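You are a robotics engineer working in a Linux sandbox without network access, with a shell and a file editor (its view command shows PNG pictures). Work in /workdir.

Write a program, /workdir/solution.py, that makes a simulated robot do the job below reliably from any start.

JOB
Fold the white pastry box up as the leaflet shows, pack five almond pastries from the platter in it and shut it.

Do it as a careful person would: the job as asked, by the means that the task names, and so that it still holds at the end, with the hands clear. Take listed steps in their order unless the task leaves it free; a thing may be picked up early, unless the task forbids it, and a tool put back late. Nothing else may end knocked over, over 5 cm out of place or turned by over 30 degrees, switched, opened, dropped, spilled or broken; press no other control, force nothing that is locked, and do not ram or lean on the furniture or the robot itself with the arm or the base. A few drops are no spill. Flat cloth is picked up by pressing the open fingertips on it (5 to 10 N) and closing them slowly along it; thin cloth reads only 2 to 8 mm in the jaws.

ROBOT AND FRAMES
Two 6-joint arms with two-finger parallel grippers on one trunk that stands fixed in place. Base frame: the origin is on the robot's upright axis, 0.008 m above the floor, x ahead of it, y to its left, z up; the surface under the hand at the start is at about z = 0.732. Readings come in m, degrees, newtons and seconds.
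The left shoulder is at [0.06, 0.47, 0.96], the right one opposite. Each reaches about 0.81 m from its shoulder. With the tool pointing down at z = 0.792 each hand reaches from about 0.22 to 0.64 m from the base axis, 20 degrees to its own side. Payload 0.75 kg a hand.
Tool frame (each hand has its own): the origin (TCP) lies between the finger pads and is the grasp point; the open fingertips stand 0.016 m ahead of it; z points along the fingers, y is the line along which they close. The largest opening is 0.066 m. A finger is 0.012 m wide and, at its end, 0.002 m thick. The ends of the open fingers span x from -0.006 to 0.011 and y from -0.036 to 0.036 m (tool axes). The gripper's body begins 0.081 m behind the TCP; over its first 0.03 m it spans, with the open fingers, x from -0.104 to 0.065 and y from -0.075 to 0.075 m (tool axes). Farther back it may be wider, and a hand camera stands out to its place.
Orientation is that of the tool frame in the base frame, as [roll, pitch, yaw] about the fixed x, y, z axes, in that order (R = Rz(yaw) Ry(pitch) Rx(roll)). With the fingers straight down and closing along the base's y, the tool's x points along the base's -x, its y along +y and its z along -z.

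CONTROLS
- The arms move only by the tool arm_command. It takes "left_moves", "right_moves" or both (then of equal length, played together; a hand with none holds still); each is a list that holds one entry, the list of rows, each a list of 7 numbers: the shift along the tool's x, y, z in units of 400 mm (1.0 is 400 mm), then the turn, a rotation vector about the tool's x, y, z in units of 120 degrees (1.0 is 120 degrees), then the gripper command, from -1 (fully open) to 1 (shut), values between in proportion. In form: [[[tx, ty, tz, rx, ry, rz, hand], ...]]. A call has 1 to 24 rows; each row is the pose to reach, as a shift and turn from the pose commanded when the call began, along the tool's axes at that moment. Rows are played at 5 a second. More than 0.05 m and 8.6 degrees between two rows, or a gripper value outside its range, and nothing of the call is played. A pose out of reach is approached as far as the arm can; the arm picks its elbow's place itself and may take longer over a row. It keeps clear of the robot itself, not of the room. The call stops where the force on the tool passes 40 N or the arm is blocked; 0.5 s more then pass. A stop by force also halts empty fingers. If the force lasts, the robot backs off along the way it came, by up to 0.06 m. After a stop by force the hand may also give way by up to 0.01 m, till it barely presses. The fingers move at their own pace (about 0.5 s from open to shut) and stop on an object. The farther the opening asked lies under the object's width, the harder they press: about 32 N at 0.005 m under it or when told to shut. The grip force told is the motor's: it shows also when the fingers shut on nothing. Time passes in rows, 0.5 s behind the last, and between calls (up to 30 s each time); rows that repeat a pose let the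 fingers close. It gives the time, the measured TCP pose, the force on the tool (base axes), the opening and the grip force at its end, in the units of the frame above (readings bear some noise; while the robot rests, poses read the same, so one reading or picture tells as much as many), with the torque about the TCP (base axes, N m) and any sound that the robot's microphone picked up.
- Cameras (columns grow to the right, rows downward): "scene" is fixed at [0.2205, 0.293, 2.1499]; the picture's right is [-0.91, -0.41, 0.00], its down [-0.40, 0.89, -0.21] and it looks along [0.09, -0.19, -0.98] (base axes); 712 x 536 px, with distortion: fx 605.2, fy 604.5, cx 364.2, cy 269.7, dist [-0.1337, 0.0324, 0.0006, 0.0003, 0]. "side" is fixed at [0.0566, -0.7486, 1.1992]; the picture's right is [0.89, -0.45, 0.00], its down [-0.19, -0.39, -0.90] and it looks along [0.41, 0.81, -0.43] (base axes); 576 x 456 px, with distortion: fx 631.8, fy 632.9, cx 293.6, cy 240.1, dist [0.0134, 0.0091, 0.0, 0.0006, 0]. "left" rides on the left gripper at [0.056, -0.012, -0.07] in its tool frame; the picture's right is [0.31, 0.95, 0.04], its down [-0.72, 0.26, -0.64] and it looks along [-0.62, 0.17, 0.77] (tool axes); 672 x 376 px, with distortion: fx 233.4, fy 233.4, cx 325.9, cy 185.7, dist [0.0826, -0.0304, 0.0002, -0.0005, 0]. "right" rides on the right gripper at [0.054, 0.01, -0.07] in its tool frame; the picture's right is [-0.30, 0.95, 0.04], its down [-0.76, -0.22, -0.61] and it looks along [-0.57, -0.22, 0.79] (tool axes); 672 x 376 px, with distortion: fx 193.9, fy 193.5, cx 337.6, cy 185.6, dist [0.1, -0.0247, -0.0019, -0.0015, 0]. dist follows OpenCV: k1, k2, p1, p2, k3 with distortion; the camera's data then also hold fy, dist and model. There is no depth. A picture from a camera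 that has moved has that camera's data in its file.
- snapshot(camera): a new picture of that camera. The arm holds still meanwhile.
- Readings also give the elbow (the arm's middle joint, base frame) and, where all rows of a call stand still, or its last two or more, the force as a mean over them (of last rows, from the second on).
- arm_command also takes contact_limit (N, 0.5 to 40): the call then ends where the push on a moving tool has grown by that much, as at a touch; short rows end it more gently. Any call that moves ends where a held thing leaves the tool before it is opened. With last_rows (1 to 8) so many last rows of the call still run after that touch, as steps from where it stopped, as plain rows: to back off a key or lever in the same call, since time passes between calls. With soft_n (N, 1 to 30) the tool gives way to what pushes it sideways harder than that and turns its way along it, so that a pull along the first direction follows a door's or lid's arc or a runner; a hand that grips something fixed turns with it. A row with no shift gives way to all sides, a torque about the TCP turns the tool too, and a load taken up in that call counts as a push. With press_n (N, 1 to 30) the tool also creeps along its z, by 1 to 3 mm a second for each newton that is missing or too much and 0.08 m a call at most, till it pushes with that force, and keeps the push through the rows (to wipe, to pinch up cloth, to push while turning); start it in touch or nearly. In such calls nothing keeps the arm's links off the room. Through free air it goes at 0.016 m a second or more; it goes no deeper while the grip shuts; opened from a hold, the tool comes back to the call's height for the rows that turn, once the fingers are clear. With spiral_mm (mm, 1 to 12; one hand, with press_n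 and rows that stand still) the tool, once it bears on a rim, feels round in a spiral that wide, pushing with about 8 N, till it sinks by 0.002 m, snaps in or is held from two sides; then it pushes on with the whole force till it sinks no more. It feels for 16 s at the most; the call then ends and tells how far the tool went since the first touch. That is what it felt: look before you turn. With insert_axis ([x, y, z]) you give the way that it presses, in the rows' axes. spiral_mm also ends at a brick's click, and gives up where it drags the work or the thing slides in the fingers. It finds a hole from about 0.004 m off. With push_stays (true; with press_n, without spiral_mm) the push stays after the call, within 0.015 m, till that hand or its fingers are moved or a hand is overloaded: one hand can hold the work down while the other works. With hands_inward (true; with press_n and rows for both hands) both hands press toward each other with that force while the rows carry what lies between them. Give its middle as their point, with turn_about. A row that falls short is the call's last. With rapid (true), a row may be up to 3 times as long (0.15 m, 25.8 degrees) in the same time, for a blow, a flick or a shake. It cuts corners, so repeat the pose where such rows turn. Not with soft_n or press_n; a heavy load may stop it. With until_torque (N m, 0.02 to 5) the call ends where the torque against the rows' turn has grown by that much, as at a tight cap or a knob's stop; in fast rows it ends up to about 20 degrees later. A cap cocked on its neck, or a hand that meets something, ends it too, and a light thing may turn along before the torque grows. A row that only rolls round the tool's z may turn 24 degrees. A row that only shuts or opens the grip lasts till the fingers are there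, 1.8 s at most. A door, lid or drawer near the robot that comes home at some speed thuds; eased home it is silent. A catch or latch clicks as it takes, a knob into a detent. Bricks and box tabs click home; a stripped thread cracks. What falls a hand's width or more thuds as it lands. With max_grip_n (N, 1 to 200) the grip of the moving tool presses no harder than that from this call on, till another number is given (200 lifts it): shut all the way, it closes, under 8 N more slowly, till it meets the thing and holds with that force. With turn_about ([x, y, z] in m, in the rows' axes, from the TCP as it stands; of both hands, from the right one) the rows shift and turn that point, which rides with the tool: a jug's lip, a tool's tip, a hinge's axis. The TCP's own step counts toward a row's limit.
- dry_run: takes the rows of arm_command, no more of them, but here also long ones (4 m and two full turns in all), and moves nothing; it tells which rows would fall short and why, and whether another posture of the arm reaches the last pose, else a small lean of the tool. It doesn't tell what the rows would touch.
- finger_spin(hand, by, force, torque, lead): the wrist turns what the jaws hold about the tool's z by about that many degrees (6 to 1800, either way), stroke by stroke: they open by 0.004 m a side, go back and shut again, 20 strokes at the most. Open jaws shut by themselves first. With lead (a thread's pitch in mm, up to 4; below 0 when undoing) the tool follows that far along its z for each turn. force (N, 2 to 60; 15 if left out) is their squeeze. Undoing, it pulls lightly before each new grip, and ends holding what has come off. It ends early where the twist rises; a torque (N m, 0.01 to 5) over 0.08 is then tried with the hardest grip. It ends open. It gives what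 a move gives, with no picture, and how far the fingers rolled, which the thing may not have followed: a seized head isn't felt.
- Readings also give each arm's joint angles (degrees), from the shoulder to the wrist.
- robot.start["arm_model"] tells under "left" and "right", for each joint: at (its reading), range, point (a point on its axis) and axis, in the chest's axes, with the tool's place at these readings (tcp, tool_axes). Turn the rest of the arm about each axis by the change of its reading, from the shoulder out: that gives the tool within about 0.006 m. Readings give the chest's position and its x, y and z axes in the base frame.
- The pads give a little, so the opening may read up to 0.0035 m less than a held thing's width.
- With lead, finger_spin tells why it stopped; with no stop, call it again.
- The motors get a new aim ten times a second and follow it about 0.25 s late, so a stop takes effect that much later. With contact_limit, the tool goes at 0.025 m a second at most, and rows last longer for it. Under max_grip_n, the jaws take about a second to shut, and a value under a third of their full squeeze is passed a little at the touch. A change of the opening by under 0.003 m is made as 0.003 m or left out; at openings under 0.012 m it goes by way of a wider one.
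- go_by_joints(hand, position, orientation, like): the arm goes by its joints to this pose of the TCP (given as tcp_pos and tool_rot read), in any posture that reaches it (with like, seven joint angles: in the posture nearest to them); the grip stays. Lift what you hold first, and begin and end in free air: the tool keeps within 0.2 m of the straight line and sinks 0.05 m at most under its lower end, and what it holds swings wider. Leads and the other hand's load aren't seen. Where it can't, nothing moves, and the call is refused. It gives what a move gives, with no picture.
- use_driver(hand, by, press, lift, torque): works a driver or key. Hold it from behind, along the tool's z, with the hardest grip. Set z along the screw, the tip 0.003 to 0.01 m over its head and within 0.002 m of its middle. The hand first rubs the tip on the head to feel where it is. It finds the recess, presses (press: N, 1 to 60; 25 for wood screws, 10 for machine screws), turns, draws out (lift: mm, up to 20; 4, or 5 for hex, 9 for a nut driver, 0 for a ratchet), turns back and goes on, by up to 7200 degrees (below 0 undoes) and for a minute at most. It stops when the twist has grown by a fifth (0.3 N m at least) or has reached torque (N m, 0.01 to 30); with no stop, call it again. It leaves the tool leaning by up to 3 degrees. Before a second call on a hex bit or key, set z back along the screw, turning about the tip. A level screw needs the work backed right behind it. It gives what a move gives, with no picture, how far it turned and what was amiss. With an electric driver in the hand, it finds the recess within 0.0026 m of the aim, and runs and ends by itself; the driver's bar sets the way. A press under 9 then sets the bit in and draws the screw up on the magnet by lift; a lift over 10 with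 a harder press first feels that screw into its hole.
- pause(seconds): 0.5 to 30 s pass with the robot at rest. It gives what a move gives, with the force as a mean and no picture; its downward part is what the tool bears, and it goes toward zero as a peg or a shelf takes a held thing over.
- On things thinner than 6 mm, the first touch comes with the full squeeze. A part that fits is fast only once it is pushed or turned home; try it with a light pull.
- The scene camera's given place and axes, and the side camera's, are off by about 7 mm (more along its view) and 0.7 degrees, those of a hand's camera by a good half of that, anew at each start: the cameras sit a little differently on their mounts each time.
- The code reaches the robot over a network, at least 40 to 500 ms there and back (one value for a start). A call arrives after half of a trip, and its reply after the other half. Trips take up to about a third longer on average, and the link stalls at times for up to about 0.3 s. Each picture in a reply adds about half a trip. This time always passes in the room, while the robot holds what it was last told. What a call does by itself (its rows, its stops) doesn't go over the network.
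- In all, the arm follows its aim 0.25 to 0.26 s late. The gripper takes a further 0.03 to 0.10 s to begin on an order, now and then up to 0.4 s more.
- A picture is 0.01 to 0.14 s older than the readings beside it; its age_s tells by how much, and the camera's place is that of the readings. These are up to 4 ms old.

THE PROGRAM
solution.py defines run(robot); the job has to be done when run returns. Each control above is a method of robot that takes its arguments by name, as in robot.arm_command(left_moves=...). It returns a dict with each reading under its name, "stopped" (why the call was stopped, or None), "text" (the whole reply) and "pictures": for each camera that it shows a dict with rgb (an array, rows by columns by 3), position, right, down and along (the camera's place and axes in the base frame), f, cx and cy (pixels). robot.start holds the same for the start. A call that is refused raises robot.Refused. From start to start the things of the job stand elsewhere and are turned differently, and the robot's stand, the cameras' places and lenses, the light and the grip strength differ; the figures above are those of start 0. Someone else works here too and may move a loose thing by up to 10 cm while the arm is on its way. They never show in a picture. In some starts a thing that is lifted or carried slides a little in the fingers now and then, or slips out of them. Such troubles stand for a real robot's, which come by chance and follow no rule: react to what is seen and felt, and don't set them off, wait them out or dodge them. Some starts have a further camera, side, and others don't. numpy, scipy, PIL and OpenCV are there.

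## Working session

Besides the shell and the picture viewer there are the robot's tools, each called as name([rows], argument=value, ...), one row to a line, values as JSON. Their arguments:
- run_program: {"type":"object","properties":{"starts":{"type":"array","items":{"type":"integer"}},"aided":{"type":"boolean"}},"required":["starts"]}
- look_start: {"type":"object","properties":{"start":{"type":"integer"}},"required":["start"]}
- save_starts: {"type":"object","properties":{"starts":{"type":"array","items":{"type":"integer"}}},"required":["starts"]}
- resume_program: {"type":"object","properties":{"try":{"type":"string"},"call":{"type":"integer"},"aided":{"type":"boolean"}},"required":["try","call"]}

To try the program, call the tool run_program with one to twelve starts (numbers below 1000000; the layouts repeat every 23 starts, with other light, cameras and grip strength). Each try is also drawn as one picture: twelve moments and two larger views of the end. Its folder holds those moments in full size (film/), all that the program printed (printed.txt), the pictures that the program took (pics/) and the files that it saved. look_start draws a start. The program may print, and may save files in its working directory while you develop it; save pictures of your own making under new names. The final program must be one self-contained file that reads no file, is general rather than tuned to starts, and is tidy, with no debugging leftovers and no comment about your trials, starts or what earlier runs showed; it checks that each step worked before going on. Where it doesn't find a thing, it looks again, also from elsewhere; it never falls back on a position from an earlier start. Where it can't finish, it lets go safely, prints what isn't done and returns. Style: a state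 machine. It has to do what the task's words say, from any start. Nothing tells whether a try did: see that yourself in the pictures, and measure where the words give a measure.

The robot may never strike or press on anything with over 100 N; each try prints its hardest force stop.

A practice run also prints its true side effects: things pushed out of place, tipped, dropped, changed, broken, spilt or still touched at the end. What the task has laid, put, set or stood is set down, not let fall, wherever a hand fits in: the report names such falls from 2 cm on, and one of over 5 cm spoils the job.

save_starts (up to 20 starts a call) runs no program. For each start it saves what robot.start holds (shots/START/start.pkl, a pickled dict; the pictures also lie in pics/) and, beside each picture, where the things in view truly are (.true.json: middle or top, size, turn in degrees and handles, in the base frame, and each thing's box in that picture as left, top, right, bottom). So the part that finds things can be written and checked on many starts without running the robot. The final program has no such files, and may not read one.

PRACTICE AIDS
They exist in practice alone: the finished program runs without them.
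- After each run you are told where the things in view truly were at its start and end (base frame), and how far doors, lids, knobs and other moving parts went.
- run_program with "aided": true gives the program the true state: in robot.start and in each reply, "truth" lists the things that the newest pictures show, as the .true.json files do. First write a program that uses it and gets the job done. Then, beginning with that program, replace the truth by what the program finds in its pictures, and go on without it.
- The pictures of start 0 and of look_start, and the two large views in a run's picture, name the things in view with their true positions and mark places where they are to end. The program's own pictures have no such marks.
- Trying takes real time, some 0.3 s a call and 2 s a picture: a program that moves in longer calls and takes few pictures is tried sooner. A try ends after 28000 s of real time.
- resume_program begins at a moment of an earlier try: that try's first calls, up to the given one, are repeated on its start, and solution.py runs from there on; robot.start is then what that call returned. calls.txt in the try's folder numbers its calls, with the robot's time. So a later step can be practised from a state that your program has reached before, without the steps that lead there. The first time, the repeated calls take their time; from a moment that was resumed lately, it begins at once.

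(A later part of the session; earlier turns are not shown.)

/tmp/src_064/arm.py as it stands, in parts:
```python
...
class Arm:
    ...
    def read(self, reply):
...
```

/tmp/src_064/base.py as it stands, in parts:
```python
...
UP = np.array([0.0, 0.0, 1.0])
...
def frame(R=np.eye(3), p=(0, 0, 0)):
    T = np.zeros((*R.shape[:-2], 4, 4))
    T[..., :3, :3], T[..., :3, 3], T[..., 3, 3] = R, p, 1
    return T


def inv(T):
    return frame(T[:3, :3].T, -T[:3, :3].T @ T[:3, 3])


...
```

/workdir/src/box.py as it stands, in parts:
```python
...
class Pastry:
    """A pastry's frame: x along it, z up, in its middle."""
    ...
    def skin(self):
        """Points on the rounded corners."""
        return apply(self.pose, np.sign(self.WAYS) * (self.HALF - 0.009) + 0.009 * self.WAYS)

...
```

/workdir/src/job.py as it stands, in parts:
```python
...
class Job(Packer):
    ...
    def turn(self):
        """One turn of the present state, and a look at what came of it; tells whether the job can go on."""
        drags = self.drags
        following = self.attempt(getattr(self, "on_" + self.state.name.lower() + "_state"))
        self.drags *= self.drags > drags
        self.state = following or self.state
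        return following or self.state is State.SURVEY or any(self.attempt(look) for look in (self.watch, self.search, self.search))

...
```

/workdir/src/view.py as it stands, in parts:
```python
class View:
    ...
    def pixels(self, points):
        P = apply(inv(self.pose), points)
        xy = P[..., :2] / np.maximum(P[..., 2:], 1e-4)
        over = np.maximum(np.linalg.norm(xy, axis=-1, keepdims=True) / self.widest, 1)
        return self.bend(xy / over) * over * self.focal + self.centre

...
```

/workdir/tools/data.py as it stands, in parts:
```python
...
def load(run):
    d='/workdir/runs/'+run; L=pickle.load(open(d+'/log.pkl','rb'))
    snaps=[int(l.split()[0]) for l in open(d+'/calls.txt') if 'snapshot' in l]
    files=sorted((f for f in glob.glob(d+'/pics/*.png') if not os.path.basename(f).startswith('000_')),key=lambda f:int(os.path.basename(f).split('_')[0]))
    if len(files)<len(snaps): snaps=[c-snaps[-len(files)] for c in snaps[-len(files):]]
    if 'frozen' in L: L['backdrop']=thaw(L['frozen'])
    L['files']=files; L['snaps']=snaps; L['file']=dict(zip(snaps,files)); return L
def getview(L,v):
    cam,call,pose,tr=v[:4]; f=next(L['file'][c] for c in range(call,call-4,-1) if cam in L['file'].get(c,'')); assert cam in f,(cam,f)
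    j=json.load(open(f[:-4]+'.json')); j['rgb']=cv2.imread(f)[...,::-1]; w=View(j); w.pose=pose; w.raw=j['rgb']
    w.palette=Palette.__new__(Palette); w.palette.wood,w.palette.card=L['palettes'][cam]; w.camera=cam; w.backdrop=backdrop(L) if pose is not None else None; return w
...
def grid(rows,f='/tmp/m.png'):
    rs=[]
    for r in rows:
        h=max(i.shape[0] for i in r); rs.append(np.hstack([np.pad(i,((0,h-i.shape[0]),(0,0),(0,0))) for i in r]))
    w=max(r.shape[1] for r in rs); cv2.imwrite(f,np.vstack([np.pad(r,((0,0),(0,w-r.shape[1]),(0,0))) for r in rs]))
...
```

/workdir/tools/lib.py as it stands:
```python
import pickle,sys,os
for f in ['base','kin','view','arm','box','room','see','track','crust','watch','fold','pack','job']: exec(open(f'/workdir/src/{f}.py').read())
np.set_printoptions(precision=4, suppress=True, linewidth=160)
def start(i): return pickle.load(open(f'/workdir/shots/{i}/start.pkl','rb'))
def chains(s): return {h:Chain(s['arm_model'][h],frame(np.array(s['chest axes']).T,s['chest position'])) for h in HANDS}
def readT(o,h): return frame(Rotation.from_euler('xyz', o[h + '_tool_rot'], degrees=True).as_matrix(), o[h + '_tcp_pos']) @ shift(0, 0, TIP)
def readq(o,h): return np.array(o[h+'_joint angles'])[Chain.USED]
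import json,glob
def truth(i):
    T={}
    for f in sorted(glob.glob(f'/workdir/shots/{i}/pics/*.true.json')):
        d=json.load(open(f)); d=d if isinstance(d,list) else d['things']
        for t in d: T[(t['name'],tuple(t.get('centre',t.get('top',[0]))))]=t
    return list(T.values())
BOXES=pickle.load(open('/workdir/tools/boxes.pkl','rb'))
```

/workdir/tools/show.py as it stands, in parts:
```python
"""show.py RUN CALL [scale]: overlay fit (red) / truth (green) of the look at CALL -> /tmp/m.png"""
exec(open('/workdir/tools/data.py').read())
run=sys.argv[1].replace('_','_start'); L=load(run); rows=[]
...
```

run_program(starts=[1,2,3,4,5,6,8,9,10,11], aided=true)

```text
start 1: the program ran to its end; ended at 1727 s after 789 calls; force stops 0; side effects: none; picture: runs/065_start1/film.png
truly, at the start (base frame, m): white pastry box middle [0.389, 0.234, 0.751], turned 9.0 degrees; almond pastry middle [0.504, -0.157, 0.766], turned 141.0 degrees; white pastry box inside top [0.389, 0.235, 0.752], turned 9.0 degrees; almond pastry middle [0.466, -0.205, 0.766], turned -28.0 degrees; almond pastry middle [0.434, -0.263, 0.766], turned -18.0 degrees; almond pastry middle [0.56, -0.035, 0.766], turned 153.0 degrees; almond pastry middle [0.527, -0.094, 0.766], turned 142.0 degrees; white pastry box left front ear middle [0.273, 0.096, 0.751], turned to -0.0 degrees (shut 90.0, open 0.0); white pastry box front wall middle [0.407, 0.119, 0.751], turned to -0.0 degrees (shut 90.0, open 0.0); white pastry box wall top middle [0.412, 0.091, 0.751], turned to -0.0 degrees (shut 90.0, open 0.0); white pastry box inner wall middle [0.416, 0.064, 0.751], turned to -0.0 degrees (shut 90.0, open 0.0); white pastry box left side middle [0.255, 0.212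, 0.751], turned to 0.0 degrees (shut 90.0, open 0.0); white pastry box right front ear middle [0.542, 0.139, 0.751], turned to -0.0 degrees (shut 90.0, open 0.0); white pastry box left back ear middle [0.237, 0.327, 0.751], turned to 0.0 degrees (shut 90.0, open 0.0); white pastry box right side middle [0.524, 0.255, 0.751], turned to 0.0 degrees (shut 90.0, open 0.0); white pastry box back wall middle [0.371, 0.349, 0.751], turned to -0.0 degrees (shut 90.0, open 0.0)
truly, at the end (base frame, m): white pastry box middle [0.359, 0.113, 0.751], turned 5.0 degrees; almond pastry middle [0.351, 0.175, 0.764], turned 4.0 degrees; white pastry box inside top [0.359, 0.115, 0.752], turned 5.0 degrees; almond pastry middle [0.433, 0.108, 0.765], turned -85.0 degrees; almond pastry middle [0.385, 0.094, 0.765], turned 95.0 degrees; almond pastry middle [0.34, 0.093, 0.765], turned -84.0 degrees; almond pastry middle [0.295, 0.089, 0.765], turned -85.0 degrees
truly, parts that move: white pastry box left front ear turns from 90 (shut) to 0 (open) degrees: -0 at the start, -71.8 to 150.9 on the way, 89.6 at the end; white pastry box front wall turns from 90 (shut) to 0 (open) degrees: -0 at the start, -1.3 to 90.6 on the way, 89.4 at the end; white pastry box wall top turns from 90 (shut) to 0 (open) degrees: -0 at the start, -0.1 to 107.3 on the way, 91.5 at the end; white pastry box inner wall turns from 90 (shut) to 0 (open) degrees: -0 at the start, -0 to 108.8 on the way, 87.7 at the end; white pastry box left side turns from 90 (shut) to 0 (open) degrees: 0 at the start, 0 to 160.2 on the way, 89.5 at the end; white pastry box right front ear turns from 90 (shut) to 0 (open) degrees: -0 at the start, -73.6 to 141.3 on the way, 89.6 at the end; white pastry box left back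 ear turns from 90 (shut) to 0 (open) degrees: 0 at the start, -72.2 to 151.4 on the way, 89.4 at the end; white pastry box right side turns from 90 (shut) to 0 (open) degrees: 0 at the start, -0.1 to 160.9 on the way, 90.3 at the end

start 2: the program ran to its end; ended at 2117 s after 806 calls; force stops 0; side effects: none; picture: runs/065_start2/film.png
truly, at the start (base frame, m): white pastry box middle [0.411, 0.2, 0.741], turned 0.0 degrees; almond pastry middle [0.442, -0.242, 0.756], turned -24.0 degrees; white pastry box inside top [0.411, 0.201, 0.743], turned 0.0 degrees; almond pastry middle [0.414, -0.311, 0.756], turned 137.0 degrees; almond pastry middle [0.486, -0.195, 0.756], turned -28.0 degrees; almond pastry middle [0.548, -0.107, 0.756], turned -23.0 degrees; almond pastry middle [0.532, -0.158, 0.756], turned 157.0 degrees; white pastry box left front ear middle [0.274, 0.083, 0.741], turned to -0.0 degrees (shut 90.0, open 0.0); white pastry box front wall middle [0.41, 0.083, 0.741], turned to -0.0 degrees (shut 90.0, open 0.0); white pastry box wall top middle [0.41, 0.055, 0.741], turned to -0.0 degrees (shut 90.0, open 0.0); white pastry box left side middle [0.275, 0.201, 0.741], turned to 0.0 degrees (shut 90.0, open 0.0); white pastry box inner wall middle [0.41, 0.028, 0.741], turned to -0.0 degrees (shut 90.0, open 0.0); platter middle [0.49, -0.202, 0.745], turned 145.0 degrees; white pastry box left back ear middle [0.276, 0.316, 0.741], turned to 0.0 degrees (shut 90.0, open 0.0); white pastry box back wall middle [0.412, 0.316, 0.741], turned to -0.0 degrees (shut 90.0, open 0.0); white pastry box right front ear middle [0.546, 0.081, 0.741], turned to -0.0 degrees (shut 90.0, open 0.0)
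truly, at the end (base frame, m): white pastry box middle [0.315, 0.208, 0.741], turned -2.0 degrees; almond pastry middle [0.32, 0.27, 0.754], turned -2.0 degrees; white pastry box inside top [0.315, 0.21, 0.743], turned -2.0 degrees; almond pastry middle [0.381, 0.185, 0.754], turned -92.0 degrees; almond pastry middle [0.342, 0.197, 0.754], turned -92.0 degrees; almond pastry middle [0.294, 0.194, 0.754], turned -92.0 degrees; almond pastry middle [0.414, -0.311, 0.756], turned 137.0 degrees; white pastry box lid flap middle [0.325, 0.466, 0.909], turned to 44.9 degrees (shut 90.0, open 0.0); white pastry box left lid wing middle [0.216, 0.395, 0.846], turned to 93.0 degrees (shut 90.0, open 0.0); white pastry box lid middle [0.322, 0.402, 0.83], turned to 6.7 degrees (shut 90.0, open 0.0)
truly, parts that move: white pastry box left front ear turns from 90 (shut) to 0 (open) degrees: -0 at the start, -70 to 150.8 on the way, 89.6 at the end; white pastry box front wall turns from 90 (shut) to 0 (open) degrees: -0 at the start, -0.7 to 90.6 on the way, 89.4 at the end; white pastry box wall top turns from 90 (shut) to 0 (open) degrees: -0 at the start, -0.1 to 105.3 on the way, 91.6 at the end; white pastry box left side turns from 90 (shut) to 0 (open) degrees: 0 at the start, 0 to 159.7 on the way, 90.4 at the end; white pastry box inner wall turns from 90 (shut) to 0 (open) degrees: -0 at the start, -0 to 109.1 on the way, 87.6 at the end; white pastry box left back ear turns from 90 (shut) to 0 (open) degrees: 0 at the start, -70.4 to 150.9 on the way, 89.6 at the end; white pastry box back wall turns from 90 (shut) to 0 (open) degrees: -0 at the start, -3.4 to 90.5 on the way, 36.5 at the end; white pastry box right front ear turns from 90 (shut) to 0 (open) degrees: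 -0 at the start, -72.1 to 142.2 on the way, 89.6 at the end

start 3: the program ran to its end; ended at 2567 s after 1048 calls; force stops 0; side effects: none; picture: runs/065_start3/film.png
truly, at the start (base frame, m): white pastry box middle [0.468, 0.231, 0.737], turned 21.0 degrees; almond pastry middle [0.402, -0.125, 0.752], turned -94.0 degrees; white pastry box inside top [0.468, 0.233, 0.738], turned 21.0 degrees; almond pastry middle [0.475, -0.136, 0.752], turned -106.0 degrees; almond pastry middle [0.592, -0.171, 0.752], turned 74.0 degrees; almond pastry middle [0.346, -0.122, 0.752], turned -92.0 degrees; almond pastry middle [0.527, -0.161, 0.752], turned -97.0 degrees; white pastry box left side middle [0.341, 0.181, 0.737], turned to 0.0 degrees (shut 90.0, open 0.0); white pastry box left front ear middle [0.384, 0.072, 0.737], turned to -0.0 degrees (shut 90.0, open 0.0); platter middle [0.467, -0.145, 0.74], turned 84.0 degrees; white pastry box left back ear middle [0.299, 0.289, 0.737], turned to 0.0 degrees (shut 90.0, open 0.0); white pastry box front wall middle [0.511, 0.123, 0.737], turned to 0.0 degrees (shut 90.0, open 0.0); white pastry box wall top middle [0.521, 0.097, 0.737], turned to 0.0 degrees (shut 90.0, open 0.0); white pastry box inner wall middle [0.531, 0.071, 0.737], turned to 0.0 degrees (shut 90.0, open 0.0); white pastry box back wall middle [0.426, 0.339, 0.737], turned to -0.0 degrees (shut 90.0, open 0.0); white pastry box left lid wing middle [0.267, 0.4, 0.737], turned to 0.0 degrees (shut 90.0, open 0.0)
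truly, at the end (base frame, m): white pastry box middle [0.357, 0.055, 0.737], turned 22.0 degrees; almond pastry middle [0.343, 0.109, 0.75], turned -156.0 degrees; white pastry box inside top [0.356, 0.057, 0.738], turned 22.0 degrees; almond pastry middle [0.432, 0.057, 0.75], turned 114.0 degrees; almond pastry middle [0.387, 0.042, 0.75], turned -69.0 degrees; almond pastry middle [0.349, 0.018, 0.75], turned -68.0 degrees; almond pastry middle [0.3, 0.015, 0.75], turned -68.0 degrees
truly, parts that move: white pastry box left side turns from 90 (shut) to 0 (open) degrees: 0 at the start, 0 to 160.5 on the way, 90.8 at the end; white pastry box left front ear turns from 90 (shut) to 0 (open) degrees: -0 at the start, -72.7 to 151.2 on the way, 89.6 at the end; white pastry box left back ear turns from 90 (shut) to 0 (open) degrees: 0 at the start, -73.1 to 156.3 on the way, 90 at the end; white pastry box front wall turns from 90 (shut) to 0 (open) degrees: 0 at the start, -0.9 to 90.6 on the way, 89.4 at the end; white pastry box wall top turns from 90 (shut) to 0 (open) degrees: 0 at the start, -0.1 to 101.5 on the way, 92.5 at the end; white pastry box inner wall turns from 90 (shut) to 0 (open) degrees: 0 at the start, 0 to 109.8 on the way, 86.7 at the end; white pastry box back wall turns from 90 (shut) to 0 (open) degrees: -0 at the start, -3.1 to 90.5 on the way, 33.6 at the end; white pastry box left lid wing turns from 90 (shut) to 0 (open) degrees: 0 at the start, 0 to 159.1 on the way, 92.7 at the end

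start 4: the program ran to its end; ended at 1804 s after 803 calls; force stops 0; side effects: none; picture: runs/065_start4/film.png
truly, at the start (base frame, m): white pastry box middle [0.452, 0.27, 0.733], turned 10.0 degrees; almond pastry middle [0.478, -0.143, 0.747], turned 58.0 degrees; white pastry box inside top [0.451, 0.271, 0.734], turned 10.0 degrees; almond pastry middle [0.671, -0.212, 0.747], turned 77.0 degrees; almond pastry middle [0.619, -0.17, 0.747], turned 65.0 degrees; almond pastry middle [0.431, -0.094, 0.747], turned 61.0 degrees; almond pastry middle [0.552, -0.142, 0.747], turned -106.0 degrees; white pastry box left front ear middle [0.338, 0.13, 0.733], turned to -0.0 degrees (shut 90.0, open 0.0); white pastry box left side middle [0.318, 0.246, 0.733], turned to 0.0 degrees (shut 90.0, open 0.0); white pastry box front wall middle [0.472, 0.155, 0.733], turned to -0.0 degrees (shut 90.0, open 0.0); white pastry box wall top middle [0.477, 0.128, 0.733], turned to -0.0 degrees (shut 90.0, open 0.0); white pastry box inner wall middle [0.482, 0.101, 0.733], turned to -0.0 degrees (shut 90.0, open 0.0); white pastry box left back ear middle [0.298, 0.36, 0.733], turned to 0.0 degrees (shut 90.0, open 0.0); white pastry box back wall middle [0.431, 0.384, 0.733], turned to -0.0 degrees (shut 90.0, open 0.0); white pastry box right front ear middle [0.606, 0.178, 0.733], turned to -0.0 degrees (shut 90.0, open 0.0); white pastry box right side middle [0.586, 0.293, 0.733], turned to 0.0 degrees (shut 90.0, open 0.0)
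truly, at the end (base frame, m): white pastry box middle [0.419, 0.1, 0.733], turned 19.0 degrees; almond pastry middle [0.403, 0.162, 0.746], turned 22.0 degrees; white pastry box inside top [0.418, 0.102, 0.734], turned 19.0 degrees; almond pastry middle [0.49, 0.109, 0.746], turned 110.0 degrees; almond pastry middle [0.448, 0.089, 0.746], turned -72.0 degrees; almond pastry middle [0.401, 0.077, 0.746], turned 109.0 degrees; almond pastry middle [0.358, 0.064, 0.746], turned 110.0 degrees
truly, parts that move: white pastry box left front ear turns from 90 (shut) to 0 (open) degrees: -0 at the start, -72.4 to 151.5 on the way, 89.6 at the end; white pastry box left side turns from 90 (shut) to 0 (open) degrees: 0 at the start, 0 to 160.4 on the way, 90.1 at the end; white pastry box front wall turns from 90 (shut) to 0 (open) degrees: -0 at the start, -0.1 to 90.6 on the way, 89.4 at the end; white pastry box wall top turns from 90 (shut) to 0 (open) degrees: -0 at the start, -0.1 to 106.5 on the way, 91.5 at the end; white pastry box inner wall turns from 90 (shut) to 0 (open) degrees: -0 at the start, -0 to 108.8 on the way, 87.7 at the end; white pastry box left back ear turns from 90 (shut) to 0 (open) degrees: 0 at the start, -72.8 to 150.5 on the way, 89.4 at the end; white pastry box back wall turns from 90 (shut) to 0 (open) degrees: -0 at the start, -9.1 to 90.5 on the way, 87.6 at the end; white pastry box right front ear turns from 90 (shut) to 0 (open) degrees: -0 at the start, -73.5 to 150.3 on the way, 89.6 at the end

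start 5: the program ran to its end; ended at 1691 s after 715 calls; force stops 2, the hardest at 40 N; side effects: none; picture: runs/065_start5/film.png
truly, at the start (base frame, m): white pastry box middle [0.445, 0.221, 0.751], turned -2.0 degrees; almond pastry middle [0.448, -0.207, 0.766], turned 11.0 degrees; white pastry box inside top [0.445, 0.223, 0.752], turned -2.0 degrees; almond pastry middle [0.435, -0.314, 0.766], turned -165.0 degrees; almond pastry middle [0.426, -0.142, 0.766], turned -3.0 degrees; almond pastry middle [0.435, -0.075, 0.766], turned 173.0 degrees; almond pastry middle [0.454, -0.255, 0.766], turned -166.0 degrees; white pastry box left front ear middle [0.305, 0.108, 0.751], turned to -0.0 degrees (shut 90.0, open 0.0); white pastry box left side middle [0.309, 0.225, 0.751], turned to 0.0 degrees (shut 90.0, open 0.0); white pastry box front wall middle [0.441, 0.105, 0.751], turned to -0.0 degrees (shut 90.0, open 0.0); white pastry box wall top middle [0.44, 0.077, 0.751], turned to -0.0 degrees (shut 90.0, open 0.0); white pastry box inner wall middle [0.439, 0.05, 0.751], turned to -0.0 degrees (shut 90.0, open 0.0); platter middle [0.445, -0.207, 0.755], turned 4.0 degrees; white pastry box left back ear middle [0.313, 0.341, 0.751], turned to 0.0 degrees (shut 90.0, open 0.0); white pastry box back wall middle [0.449, 0.337, 0.751], turned to -0.0 degrees (shut 90.0, open 0.0); white pastry box right front ear middle [0.577, 0.099, 0.751], turned to -0.0 degrees (shut 90.0, open 0.0)
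truly, at the end (base frame, m): white pastry box middle [0.351, 0.062, 0.751], turned 0.0 degrees; almond pastry middle [0.352, 0.123, 0.765], turned -179.0 degrees; white pastry box inside top [0.351, 0.064, 0.752], turned 0.0 degrees; almond pastry middle [0.415, 0.041, 0.765], turned -91.0 degrees; almond pastry middle [0.372, 0.044, 0.765], turned -90.0 degrees; almond pastry middle [0.326, 0.039, 0.765], turned 90.0 degrees; almond pastry middle [0.284, 0.045, 0.765], turned -91.0 degrees
truly, parts that move: white pastry box left front ear turns from 90 (shut) to 0 (open) degrees: -0 at the start, -72.4 to 151.6 on the way, 89.6 at the end; white pastry box left side turns from 90 (shut) to 0 (open) degrees: 0 at the start, -0.2 to 160.4 on the way, 90.3 at the end; white pastry box front wall turns from 90 (shut) to 0 (open) degrees: -0 at the start, -1.3 to 90.6 on the way, 89.4 at the end; white pastry box wall top turns from 90 (shut) to 0 (open) degrees: -0 at the start, -0.1 to 101.8 on the way, 91 at the end; white pastry box inner wall turns from 90 (shut) to 0 (open) degrees: -0 at the start, -0 to 109.5 on the way, 88.2 at the end; white pastry box left back ear turns from 90 (shut) to 0 (open) degrees: 0 at the start, -72.8 to 153.4 on the way, 89.5 at the end; white pastry box back wall turns from 90 (shut) to 0 (open) degrees: -0 at the start, -3 to 90.5 on the way, 87.5 at the end; white pastry box right front ear turns from 90 (shut) to 0 (open) degrees: -0 at the start, -74.5 to 138.6 on the way, 89.6 at the end

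start 6: the program ran to its end; ended at 1575 s after 688 calls; force stops 0; side effects: none; picture: runs/065_start6/film.png
truly, at the start (base frame, m): white pastry box middle [0.418, 0.187, 0.738], turned 16.0 degrees; almond pastry middle [0.377, -0.11, 0.751], turned 67.0 degrees; white pastry box inside top [0.417, 0.188, 0.739], turned 16.0 degrees; almond pastry middle [0.448, -0.142, 0.751], turned 63.0 degrees; almond pastry middle [0.552, -0.228, 0.751], turned -116.0 degrees; almond pastry middle [0.49, -0.187, 0.751], turned 72.0 degrees; almond pastry middle [0.612, -0.239, 0.751], turned 53.0 degrees; white pastry box front wall middle [0.449, 0.075, 0.738], turned to -0.0 degrees (shut 90.0, open 0.0); white pastry box left side middle [0.287, 0.149, 0.738], turned to 0.0 degrees (shut 90.0, open 0.0); white pastry box wall top middle [0.457, 0.048, 0.738], turned to -0.0 degrees (shut 90.0, open 0.0); white pastry box left front ear middle [0.319, 0.036, 0.738], turned to -0.0 degrees (shut 90.0, open 0.0); white pastry box inner wall middle [0.465, 0.022, 0.738], turned to -0.0 degrees (shut 90.0, open 0.0); white pastry box back wall middle [0.386, 0.299, 0.738], turned to -0.0 degrees (shut 90.0, open 0.0); white pastry box right side middle [0.549, 0.224, 0.738], turned to 0.0 degrees (shut 90.0, open 0.0); white pastry box left back ear middle [0.255, 0.261, 0.738], turned to 0.0 degrees (shut 90.0, open 0.0); white pastry box right front ear middle [0.581, 0.111, 0.738], turned to -0.0 degrees (shut 90.0, open 0.0)
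truly, at the end (base frame, m): white pastry box middle [0.359, 0.062, 0.738], turned -5.0 degrees; almond pastry middle [0.368, 0.128, 0.75], turned -5.0 degrees; white pastry box inside top [0.359, 0.064, 0.739], turned -5.0 degrees; almond pastry middle [0.422, 0.044, 0.75], turned -96.0 degrees; almond pastry middle [0.377, 0.037, 0.75], turned -95.0 degrees; almond pastry middle [0.334, 0.042, 0.75], turned -95.0 degrees; almond pastry middle [0.289, 0.046, 0.75], turned -96.0 degrees
truly, parts that move: white pastry box front wall turns from 90 (shut) to 0 (open) degrees: -0 at the start, -1.1 to 90.6 on the way, 89.4 at the end; white pastry box left side turns from 90 (shut) to 0 (open) degrees: 0 at the start, -0.1 to 160.6 on the way, 90.4 at the end; white pastry box wall top turns from 90 (shut) to 0 (open) degrees: -0 at the start, -0.1 to 104.6 on the way, 92.9 at the end; white pastry box left front ear turns from 90 (shut) to 0 (open) degrees: -0 at the start, -72.8 to 151.4 on the way, 89.6 at the end; white pastry box inner wall turns from 90 (shut) to 0 (open) degrees: -0 at the start, -0 to 110.9 on the way, 86.3 at the end; white pastry box back wall turns from 90 (shut) to 0 (open) degrees: -0 at the start, -3.2 to 90.5 on the way, 87.5 at the end; white pastry box right side turns from 90 (shut) to 0 (open) degrees: 0 at the start, 0 to 161.2 on the way, 90.3 at the end; white pastry box left back ear turns from 90 (shut) to 0 (open) degrees: 0 at the start, -73.2 to 153.5 on the way, 89.5 at the end

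start 8: the program ran to its end; ended at 2403 s after 1024 calls; force stops 1, the hardest at 40 N; side effects: none; picture: runs/065_start8/film.png
truly, at the start (base frame, m): white pastry box middle [0.39, 0.177, 0.749], turned 17.0 degrees; almond pastry middle [0.583, -0.17, 0.762], turned -109.0 degrees; white pastry box inside top [0.389, 0.179, 0.75], turned 17.0 degrees; almond pastry middle [0.518, -0.147, 0.762], turned -82.0 degrees; almond pastry middle [0.457, -0.174, 0.762], turned 90.0 degrees; almond pastry middle [0.406, -0.147, 0.762], turned -87.0 degrees; almond pastry middle [0.327, -0.132, 0.762], turned 90.0 degrees; platter middle [0.459, -0.155, 0.752], turned 86.0 degrees; white pastry box left side middle [0.259, 0.138, 0.749], turned to 0.0 degrees (shut 90.0, open 0.0); white pastry box front wall middle [0.423, 0.066, 0.749], turned to -0.0 degrees (shut 90.0, open 0.0); white pastry box left front ear middle [0.293, 0.025, 0.749], turned to -0.0 degrees (shut 90.0, open 0.0); white pastry box wall top middle [0.431, 0.039, 0.749], turned to -0.0 degrees (shut 90.0, open 0.0); white pastry box inner wall middle [0.439, 0.013, 0.749], turned to -0.0 degrees (shut 90.0, open 0.0); white pastry box left back ear middle [0.226, 0.248, 0.749], turned to 0.0 degrees (shut 90.0, open 0.0); white pastry box back wall middle [0.356, 0.288, 0.749], turned to -0.0 degrees (shut 90.0, open 0.0); white pastry box right side middle [0.52, 0.216, 0.749], turned to 0.0 degrees (shut 90.0, open 0.0)
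truly, at the end (base frame, m): white pastry box middle [0.344, 0.035, 0.749], turned 20.0 degrees; almond pastry middle [0.328, 0.083, 0.761], turned 19.0 degrees; white pastry box inside top [0.344, 0.037, 0.75], turned 20.0 degrees; almond pastry middle [0.409, 0.046, 0.761], turned -71.0 degrees; almond pastry middle [0.44, 0.047, 0.769], turned -71.0 degrees; almond pastry middle [0.368, 0.024, 0.761], turned -71.0 degrees; almond pastry middle [0.326, 0.01, 0.761], turned 110.0 degrees
truly, parts that move: white pastry box left side turns from 90 (shut) to 0 (open) degrees: 0 at the start, 0 to 160.5 on the way, 90.4 at the end; white pastry box front wall turns from 90 (shut) to 0 (open) degrees: -0 at the start, -1.2 to 90.6 on the way, 89.4 at the end; white pastry box left front ear turns from 90 (shut) to 0 (open) degrees: -0 at the start, -72.7 to 149.5 on the way, 89.6 at the end; white pastry box wall top turns from 90 (shut) to 0 (open) degrees: -0 at the start, -0.1 to 103.1 on the way, 90.2 at the end; white pastry box inner wall turns from 90 (shut) to 0 (open) degrees: -0 at the start, -0 to 109.6 on the way, 89 at the end; white pastry box left back ear turns from 90 (shut) to 0 (open) degrees: 0 at the start, -73.1 to 150.3 on the way, 88.9 at the end; white pastry box back wall turns from 90 (shut) to 0 (open) degrees: -0 at the start, -7.8 to 90.5 on the way, 34.2 at the end; white pastry box right side turns from 90 (shut) to 0 (open) degrees: 0 at the start, 0 to 160.5 on the way, 90 at the end

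start 9: the program ran to its end; ended at 1708 s after 782 calls; force stops 1, the hardest at 40 N; side effects: none; picture: runs/065_start9/film.png
truly, at the start (base frame, m): white pastry box middle [0.339, 0.092, 0.748], turned 8.0 degrees; almond pastry middle [0.554, -0.187, 0.763], turned -58.0 degrees; white pastry box inside top [0.338, 0.094, 0.75], turned 8.0 degrees; almond pastry middle [0.47, -0.284, 0.763], turned 137.0 degrees; almond pastry middle [0.516, -0.244, 0.763], turned -59.0 degrees; almond pastry middle [0.334, -0.388, 0.763], turned -51.0 degrees; almond pastry middle [0.392, -0.343, 0.763], turned -65.0 degrees; white pastry box front wall middle [0.355, -0.023, 0.748], turned to -0.0 degrees (shut 90.0, open 0.0); white pastry box wall top middle [0.359, -0.05, 0.748], turned to -0.0 degrees (shut 90.0, open 0.0); white pastry box inner wall middle [0.363, -0.077, 0.748], turned to -0.0 degrees (shut 90.0, open 0.0); white pastry box right front ear middle [0.49, -0.005, 0.748], turned to -0.0 degrees (shut 90.0, open 0.0); white pastry box right side middle [0.473, 0.112, 0.748], turned to 0.0 degrees (shut 90.0, open 0.0); white pastry box left front ear middle [0.221, -0.043, 0.748], turned to -0.0 degrees (shut 90.0, open 0.0); white pastry box left side middle [0.204, 0.073, 0.748], turned to 0.0 degrees (shut 90.0, open 0.0); white pastry box back wall middle [0.322, 0.207, 0.748], turned to -0.0 degrees (shut 90.0, open 0.0); white pastry box right back ear middle [0.457, 0.226, 0.748], turned to 0.0 degrees (shut 90.0, open 0.0)
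truly, at the end (base frame, m): white pastry box middle [0.377, 0.065, 0.748], turned 2.0 degrees; almond pastry middle [0.369, 0.123, 0.762], turned 3.0 degrees; white pastry box inside top [0.377, 0.066, 0.75], turned 2.0 degrees; almond pastry middle [0.442, 0.048, 0.762], turned -88.0 degrees; almond pastry middle [0.398, 0.045, 0.762], turned 93.0 degrees; almond pastry middle [0.354, 0.043, 0.762], turned -88.0 degrees; almond pastry middle [0.312, 0.041, 0.762], turned -89.0 degrees
truly, parts that move: white pastry box front wall turns from 90 (shut) to 0 (open) degrees: -0 at the start, -1.7 to 90.6 on the way, 89.4 at the end; white pastry box wall top turns from 90 (shut) to 0 (open) degrees: -0 at the start, -0.1 to 101.3 on the way, 92.6 at the end; white pastry box inner wall turns from 90 (shut) to 0 (open) degrees: -0 at the start, -0 to 110 on the way, 86.5 at the end; white pastry box right front ear turns from 90 (shut) to 0 (open) degrees: -0 at the start, -73.9 to 139.7 on the way, 89.6 at the end; white pastry box right side turns from 90 (shut) to 0 (open) degrees: 0 at the start, 0 to 161 on the way, 90.3 at the end; white pastry box left front ear turns from 90 (shut) to 0 (open) degrees: -0 at the start, -72.3 to 150.3 on the way, 89.6 at the end; white pastry box left side turns from 90 (shut) to 0 (open) degrees: 0 at the start, 0 to 160.5 on the way, 90.1 at the end; white pastry box back wall turns from 90 (shut) to 0 (open) degrees: -0 at the start, -2.1 to 90.5 on the way, 87.5 at the end

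start 10: the program ran to its end; ended at 1508 s after 686 calls; force stops 0; side effects: none; picture: runs/065_start10/film.png
truly, at the start (base frame, m): white pastry box middle [0.438, 0.107, 0.743], turned 5.0 degrees; almond pastry middle [0.423, -0.235, 0.758], turned -106.0 degrees; white pastry box inside top [0.438, 0.108, 0.744], turned 5.0 degrees; almond pastry middle [0.361, -0.23, 0.758], turned 83.0 degrees; almond pastry middle [0.463, -0.272, 0.758], turned 67.0 degrees; almond pastry middle [0.596, -0.279, 0.758], turned 76.0 degrees; almond pastry middle [0.545, -0.268, 0.758], turned 74.0 degrees; platter middle [0.477, -0.264, 0.747], turned -106.0 degrees; white pastry box left side middle [0.302, 0.094, 0.743], turned to 0.0 degrees (shut 90.0, open 0.0); white pastry box left front ear middle [0.314, -0.023, 0.743], turned to -0.0 degrees (shut 90.0, open 0.0); white pastry box front wall middle [0.449, -0.009, 0.743], turned to -0.0 degrees (shut 90.0, open 0.0); white pastry box wall top middle [0.451, -0.037, 0.743], turned to -0.0 degrees (shut 90.0, open 0.0); white pastry box left back ear middle [0.292, 0.209, 0.743], turned to 0.0 degrees (shut 90.0, open 0.0); white pastry box inner wall middle [0.454, -0.064, 0.743], turned to -0.0 degrees (shut 90.0, open 0.0); white pastry box back wall middle [0.427, 0.222, 0.743], turned to -0.0 degrees (shut 90.0, open 0.0); white pastry box right side middle [0.574, 0.119, 0.743], turned to 0.0 degrees (shut 90.0, open 0.0)
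truly, at the end (base frame, m): white pastry box middle [0.376, 0.065, 0.743], turned 6.0 degrees; almond pastry middle [0.373, 0.13, 0.757], turned 6.0 degrees; white pastry box inside top [0.376, 0.067, 0.744], turned 6.0 degrees; almond pastry middle [0.443, 0.058, 0.757], turned 96.0 degrees; almond pastry middle [0.399, 0.046, 0.757], turned -85.0 degrees; almond pastry middle [0.354, 0.039, 0.757], turned 96.0 degrees; almond pastry middle [0.31, 0.044, 0.757], turned 94.0 degrees
truly, parts that move: white pastry box left side turns from 90 (shut) to 0 (open) degrees: 0 at the start, 0 to 160.6 on the way, 90.2 at the end; white pastry box left front ear turns from 90 (shut) to 0 (open) degrees: -0 at the start, -72.8 to 150.5 on the way, 89.6 at the end; white pastry box front wall turns from 90 (shut) to 0 (open) degrees: -0 at the start, -1 to 90.6 on the way, 89.4 at the end; white pastry box wall top turns from 90 (shut) to 0 (open) degrees: -0 at the start, -0.1 to 106.2 on the way, 91.4 at the end; white pastry box left back ear turns from 90 (shut) to 0 (open) degrees: 0 at the start, -73.1 to 152.4 on the way, 89.4 at the end; white pastry box inner wall turns from 90 (shut) to 0 (open) degrees: -0 at the start, -0 to 108.8 on the way, 87.8 at the end; white pastry box back wall turns from 90 (shut) to 0 (open) degrees: -0 at the start, -2.8 to 90.5 on the way, 87.5 at the end; white pastry box right side turns from 90 (shut) to 0 (open) degrees: 0 at the start, 0 to 161.2 on the way, 90.2 at the end

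start 11: the program ran to its end; ended at 2209 s after 886 calls; force stops 0; side effects: none; picture: runs/065_start11/film.png
truly, at the start (base frame, m): white pastry box middle [0.401, 0.173, 0.734], turned 5.0 degrees; almond pastry middle [0.469, -0.163, 0.748], turned 123.0 degrees; white pastry box inside top [0.401, 0.175, 0.735], turned 5.0 degrees; almond pastry middle [0.42, -0.216, 0.748], turned 115.0 degrees; almond pastry middle [0.611, -0.041, 0.748], turned 128.0 degrees; almond pastry middle [0.574, -0.099, 0.748], turned -45.0 degrees; almond pastry middle [0.514, -0.125, 0.748], turned 137.0 degrees; white pastry box front wall middle [0.411, 0.058, 0.734], turned to -0.0 degrees (shut 90.0, open 0.0); white pastry box left front ear middle [0.276, 0.045, 0.734], turned to -0.0 degrees (shut 90.0, open 0.0); white pastry box wall top middle [0.414, 0.03, 0.734], turned to -0.0 degrees (shut 90.0, open 0.0); white pastry box inner wall middle [0.416, 0.003, 0.734], turned to -0.0 degrees (shut 90.0, open 0.0); white pastry box left side middle [0.265, 0.162, 0.734], turned to 0.0 degrees (shut 90.0, open 0.0); white pastry box right front ear middle [0.547, 0.068, 0.734], turned to -0.0 degrees (shut 90.0, open 0.0); platter middle [0.516, -0.138, 0.737], turned -52.0 degrees; white pastry box back wall middle [0.391, 0.289, 0.734], turned to -0.0 degrees (shut 90.0, open 0.0); white pastry box left back ear middle [0.255, 0.277, 0.734], turned to 0.0 degrees (shut 90.0, open 0.0)
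truly, at the end (base frame, m): white pastry box middle [0.375, 0.056, 0.734], turned 0.0 degrees; almond pastry middle [0.369, 0.116, 0.747], turned 1.0 degrees; white pastry box inside top [0.375, 0.058, 0.735], turned 0.0 degrees; almond pastry middle [0.441, 0.045, 0.747], turned 91.0 degrees; almond pastry middle [0.396, 0.039, 0.747], turned 89.0 degrees; almond pastry middle [0.353, 0.033, 0.747], turned 90.0 degrees; almond pastry middle [0.635, -0.027, 0.748], turned 127.0 degrees
truly, parts that move: white pastry box front wall turns from 90 (shut) to 0 (open) degrees: -0 at the start, -0.4 to 90.7 on the way, 89.4 at the end; white pastry box left front ear turns from 90 (shut) to 0 (open) degrees: -0 at the start, -57.2 to 150 on the way, 89.6 at the end; white pastry box wall top turns from 90 (shut) to 0 (open) degrees: -0 at the start, -0.1 to 104 on the way, 91.4 at the end; white pastry box inner wall turns from 90 (shut) to 0 (open) degrees: -0 at the start, -0 to 108.9 on the way, 87.7 at the end; white pastry box left side turns from 90 (shut) to 0 (open) degrees: 0 at the start, 0 to 155.8 on the way, 90.2 at the end; white pastry box right front ear turns from 90 (shut) to 0 (open) degrees: -0 at the start, -71.5 to 139.9 on the way, 89.6 at the end; white pastry box back wall turns from 90 (shut) to 0 (open) degrees: -0 at the start, -2.3 to 90.5 on the way, 30.6 at the end; white pastry box left back ear turns from 90 (shut) to 0 (open) degrees: 0 at the start, -57.6 to 150.8 on the way, 89.9 at the end
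```

```bash
cd /workdir; rm -rf /tmp/src_065; cp -r src /tmp/src_065; for k in 1 2 3 4 5 6 8 9 10 11; do echo "$k: drags $(grep -c '>> drag' runs/065_start$k/out.txt) $(grep -E '^(While|Not|Trace|[A-Za-z]*Error)' runs/065_start$k/out.txt | sed 's/While //;s/the //g' | cut -c1-75 | uniq -c | sed -E 's/^ +//' | tr '\n' ';' | cut -c1-520)"; done
```

```text
1: drags 7 1 packing pastries: box has been moved;1 packing pastries: pastry is not where it was;3 packing pastries: pastry is not between fingers;
2: drags 5 1 packing pastries: box has been moved;16 packing pastries: no further pastry is in sight and in reach;1 Not done: packing pastries, shutting box;
3: drags 8 17 packing pastries: pastry is not where it was;1 packing pastries: box doesn't look as it should;1 packing pastries: box has been moved;1 Not done: packing pastries, shutting box;
4: drags 9 1 folding wings and flap: left hand has no room;2 packing pastries: pastry is not between fingers;1 packing pastries: pastry is not where it was;
5: drags 4 2 raising front wall: stopped in row 7 (left hand): force on tool passed its ;1 packing pastries: box has been moved;
6: drags 7 1 packing pastries: pastry is not where it was;
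8: drags 9 1 locking inner wall: stopped in row 2 (left hand): force on tool passed its ;1 packing pastries: box doesn't look as it should;2 packing pastries: no further pastry is in sight and in reach;1 packing pastries: pastry is not where it was;7 packing pastries: no further pastry is in sight and in reach;1 packing pastries: box has been moved;6 packing pastries: no further pastry is in sight and in reach;1 Not done: packing pastries, shutting box;
9: drags 11 1 locking inner wall: stopped in row 3 (left hand): force on tool passed its ;1 locking inner wall: an arm fell short of its aim;2 packing pastries: pastry is not between fingers;
10: drags 6 1 packing pastries: pastry is not where it was;
11: drags 8 5 packing pastries: pastry is not between fingers;1 packing pastries: box has been moved;13 packing pastries: no further pastry is in sight and in reach;1 Not done: packing pastries, shutting box;
```

```bash
cd /workdir; f(){ echo "== $1"; grep -E 'pastries|hover|While|slot| at | grip|carried|drag| down [lr]' runs/065_start$1/out.txt | sed -n '/ pastries /,$p' | sed -E 's/\(-?[0-2],-?[0-2]\/-?[0-3]\)//g; s/ F[-0-9,]+//; s/While packing the pastries: /!/; s/ +$//' | cut -c1-150 | sed -n "$2"; }; f 2 '20,38p'; f 11 '27,52p'
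```

```text
== 2
577 at r228,-358,4 e0,1,-1 g51/0
578 grip r229,-356,4 e1,3,-1 g29/4
580 carried r23,-20,67 e-1,0,-3 g29/3
582 down r24,-17,13 e-1,3,3 g29/3 B318,217,741 -3/0
593 pastries 1 148,-448(1,4/0) 123,-519(0,-4/-2) 24,-9 189,-400(1,3/1) 1,58
598 slot 1 left gap 0.051 tilt [0. 0.]
598 hover 1 148,-448(1,4/0) 123,-519(0,-4/-2) 25,-7 189,-400(1,3/1) 1,58
601 at l24,-5,5 e-1,2,0 g51/0
602 grip l25,-4,4 e0,3,-1 g29/4
604 carried l66,-20,70 e0,0,0 g29/2
606 down l66,-18,3 e0,2,-1 g29/3
617 pastries 1 145,-448(1,4/0) 120,-519(0,-4/-2) 62,-22 187,-401(1,3/1) 1,60
621 slot 2 right gap 0.051 tilt [-10. -18.]
621 hover 1 145,-448(1,4/0) 120,-516(1,-6/-2) 62,-22 188,-404(3,1/1) 1,60
624 at r188,-403,8 e0,0,0 g52/0
625 grip r191,-403,6 e3,0,-2 g30/3
627 carried r24,-22,67 e0,-2,-3 g30/2
629 down r24,-17,18 e0,3,8 g30/3 B316,213,741 -3/0
640 pastries 1 143,-446(1,4/0) 118,-516(0,-4/-2) 61,-21(0,-4/3) 24,-10 1,61
== 11
635 hover 1 98,-212 48,-266 144,-176 209,-152(3,-2/-1) 260,-88(-4,3/-4)
638 at r212,-148,17 e3,3,4 g56/0
639 grip r208,-152,14 e-1,0,-5 g30/2
642 carried r2,65,91 e2,7,15 g0/8
!the pastry is not between the fingers
651 pastries 1 98,-212 48,-266 144,-175 208,-145 260,-85
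655 slot 0 right gap 0.056 tilt [-26. -26.]
655 hover 1 98,-212 48,-266 144,-175 209,-150(3,-3/-1) 259,-88(-3,3/-5)
658 at r213,-150,15 e3,-1,2 g56/0
659 grip r213,-150,13 e4,0,1 g28/3
661 carried r-2,57,69 e-2,-1,-1 g28/4
663 down r0,62,14 e0,3,2 g28/4
674 pastries 1 97,-212 47,-266 143,-175 -7,60 258,-85
678 slot 1 right gap 0.051 tilt [-10. -10.]
678 hover 1 104,-221(-9,0/1) 47,-266 148,-182(-7,2/0) -3,54(2,-7/-8) 256,-68(15,-7/-10)
681 at r149,-182,8 e1,-1,0 g52/0
682 grip r151,-181,7 e2,0,-1 g29/4
684 carried r68,-21,66 e1,-1,-4 g29/4
686 down r67,-19,7 e0,1,-1 g29/4
699 pastries 1 97,-212 48,-266 65,-11 -6,60 258,-84
703 slot 2 right gap 0.051 tilt [0. 0.]
703 hover 1 98,-213 48,-266 65,-11 -6,60 258,-84
706 at r99,-213,5 e1,0,0 g51/0
707 grip r100,-212,5 e2,1,0 g29/5
709 carried r23,-19,70 e1,1,0 g29/5
711 down r22,-16,5 e0,4,1 g29/4
```

```bash
cd /workdir; cat > tools/pk.sh <<'E'
#!/bin/bash
# pk.sh RUN_K RANGE : packing log
grep -E 'pastries|hover|While|slot| at | grip|carried|drag| down [lr]' /workdir/runs/${1/_/_start}/out.txt | sed -n '/ pastries /,$p' | sed -E 's/\(-?[0-2],-?[0-2]\/-?[0-3]\)//g; s/ F[-0-9,]+//; s/While packing the pastries: /!/; s/ +$//' | cut -c1-150 | sed -n "$2"
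E
chmod +x tools/pk.sh; tools/pk.sh 065_2 '46,47p'; echo; tools/pk.sh 065_11 '1,6p'; tools/pk.sh 065_11 '61,62p'; echo; tools/pk.sh 065_3 '29,42p'; echo; tools/pk.sh 065_8 '29,44p'
```

```text
!no further pastry is in sight and in reach
672 pastries 1 -22,-16 118,-512(-1,-5/-2) 62,-21(0,-4/3) 27,-9 1,61

556 pastries 1 90,-218 42,-272 137,-180 197,-155 234,-99
560 slot 0 right gap 0.060 tilt [-40. -26.]  lbe=90
560 hover 1 90,-218 42,-272 137,-180 197,-155 232,-97(3,2/1)
563 at r233,-95,26 e5,4,10 g59/0
564 grip r230,-98,26 e0,1,-2 g0/14
!the pastry is not between the fingers
745 pastries 1 19,-15 44,-266 65,-10 -6,61 258,-86
749 slot 3 right gap 0.048 tilt [0. 0.]

!the pastry is not where it was
716 pastries 3 3,66 20,-18 -48,-196(0,-3/-1) 127,-248(-1,-5/-1)
!the pastry is not where it was
737 pastries 3 4,66 20,-18 -49,-195(0,-3/-1) 127,-249(-1,-5/-1)
!the pastry is not where it was
758 pastries 3 4,66 21,-18 -47,-196(0,-3/-1) 129,-248(-1,-5/-1)
!the pastry is not where it was
779 pastries 3 4,66 20,-18 -49,-195(0,-3/-1) 127,-249(-1,-5/-1)
!the pastry is not where it was
800 pastries 3 4,66 21,-18 -47,-196(0,-3/-1) 129,-248(-1,-5/-1)
!the pastry is not where it was
821 pastries 3 4,66 20,-18 -49,-195(0,-3/-1) 127,-249(-1,-5/-1)
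!the pastry is not where it was
842 pastries 3 4,66 21,-18 -47,-196(0,-3/-1) 129,-248(-1,-5/-1)

690 down r70,-19,14 e4,1,10 g27/5
707 pastries 3 -1,-202 0,52 -74,-170 68,-18(8,2/1)
711 slot 2 right gap 0.051 tilt [0. 0.]
711 hover 1 0,-205 2,56(1,3/7) -74,-170 70,-3(-7,3/-6)
714 at r-1,-205,5 e-1,0,0 g51/0
715 grip r-2,-205,3 e-2,0,-2 g26/4
717 carried r21,-20,68 e-1,0,-2 g26/4
719 down r21,-19,2 e-1,1,-2 g26/4
738 pastries 3 19,-13 0,52 -74,-170 76,-12(3,9/12)
742 slot 3 right gap 0.045 tilt [0. 0.]
742 hover 1 19,-13 4,61(3,8/18) -73,-172(-3,-2/-1) 76,-12(3,9/12)
745 at r-71,-174,11 e0,-1,0 g45/0
746 grip r-73,-173,10 e0,0,-1 g28/3
748 carried r-23,-19,69 e-1,1,-1 g28/3
750 down r-25,-20,9 e-3,0,-2 g28/2
769 pastries 3 19,-11(-4,0/1) -1,53 -27,-13 76,-13(4,10/12)
```

```bash
cd /workdir; cat > tools/pv.py <<'E'
"""pv.py RUN_K:CALL[:view] ... : views of the packing looks, found (green) and true (red) pastries -> /tmp/m.png"""
exec(open('/workdir/tools/data.py').read())
ims=[]
for a in sys.argv[1:]:
    r,c,*k=a.split(':'); L=load(r.replace('_','_start')); e=[e for e in L['log'] if e['call']<=int(c) and e['kind'] in('pastries','hover','carried')][-1]
    vs=e['views'] if not k else [e['views'][int(k[0])]]
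    for v in vs:
        w=getview(L,v); im=w.raw[...,::-1].copy(); s=1; o=np.zeros(2)
        if v[0]=='scene': m=w.pixels(((e['platter'][0]+e['fit'][0])/2)[None,:3,3])[0].astype(int); o=np.maximum(0,m-(110,125)); s=1.5; im=cv2.resize(im[o[1]:o[1]+250,o[0]:o[0]+220],None,fx=s,fy=s)
        T=[Pastry(inv(L['bias'])@frame(turn(UP,t['yaw']),t['centre'])) for t in v[3] if t['name']=='almond pastry']
        for ps,col in ((T,(0,0,255)),([Pastry(p) for p in e['pastries']],(0,255,0))):
            for p in ps: cv2.polylines(im,[cv2.convexHull(((w.pixels(p.skin())-o+.5)*s).astype(np.int32))],True,col,1)
        ims.append(im)
rows=[[]]
for im in ims:
    if sum(i.shape[1] for i in rows[-1])+im.shape[1]>1400: rows.append([])
    rows[-1].append(im)
grid(rows)
E
OMP_NUM_THREADS=1 python3 tools/pv.py 065_2:672:0 065_11:745:0 065_3:716:0 065_8:707:0 065_3:716:2 065_8:707:2
```

```text
(no output)
```

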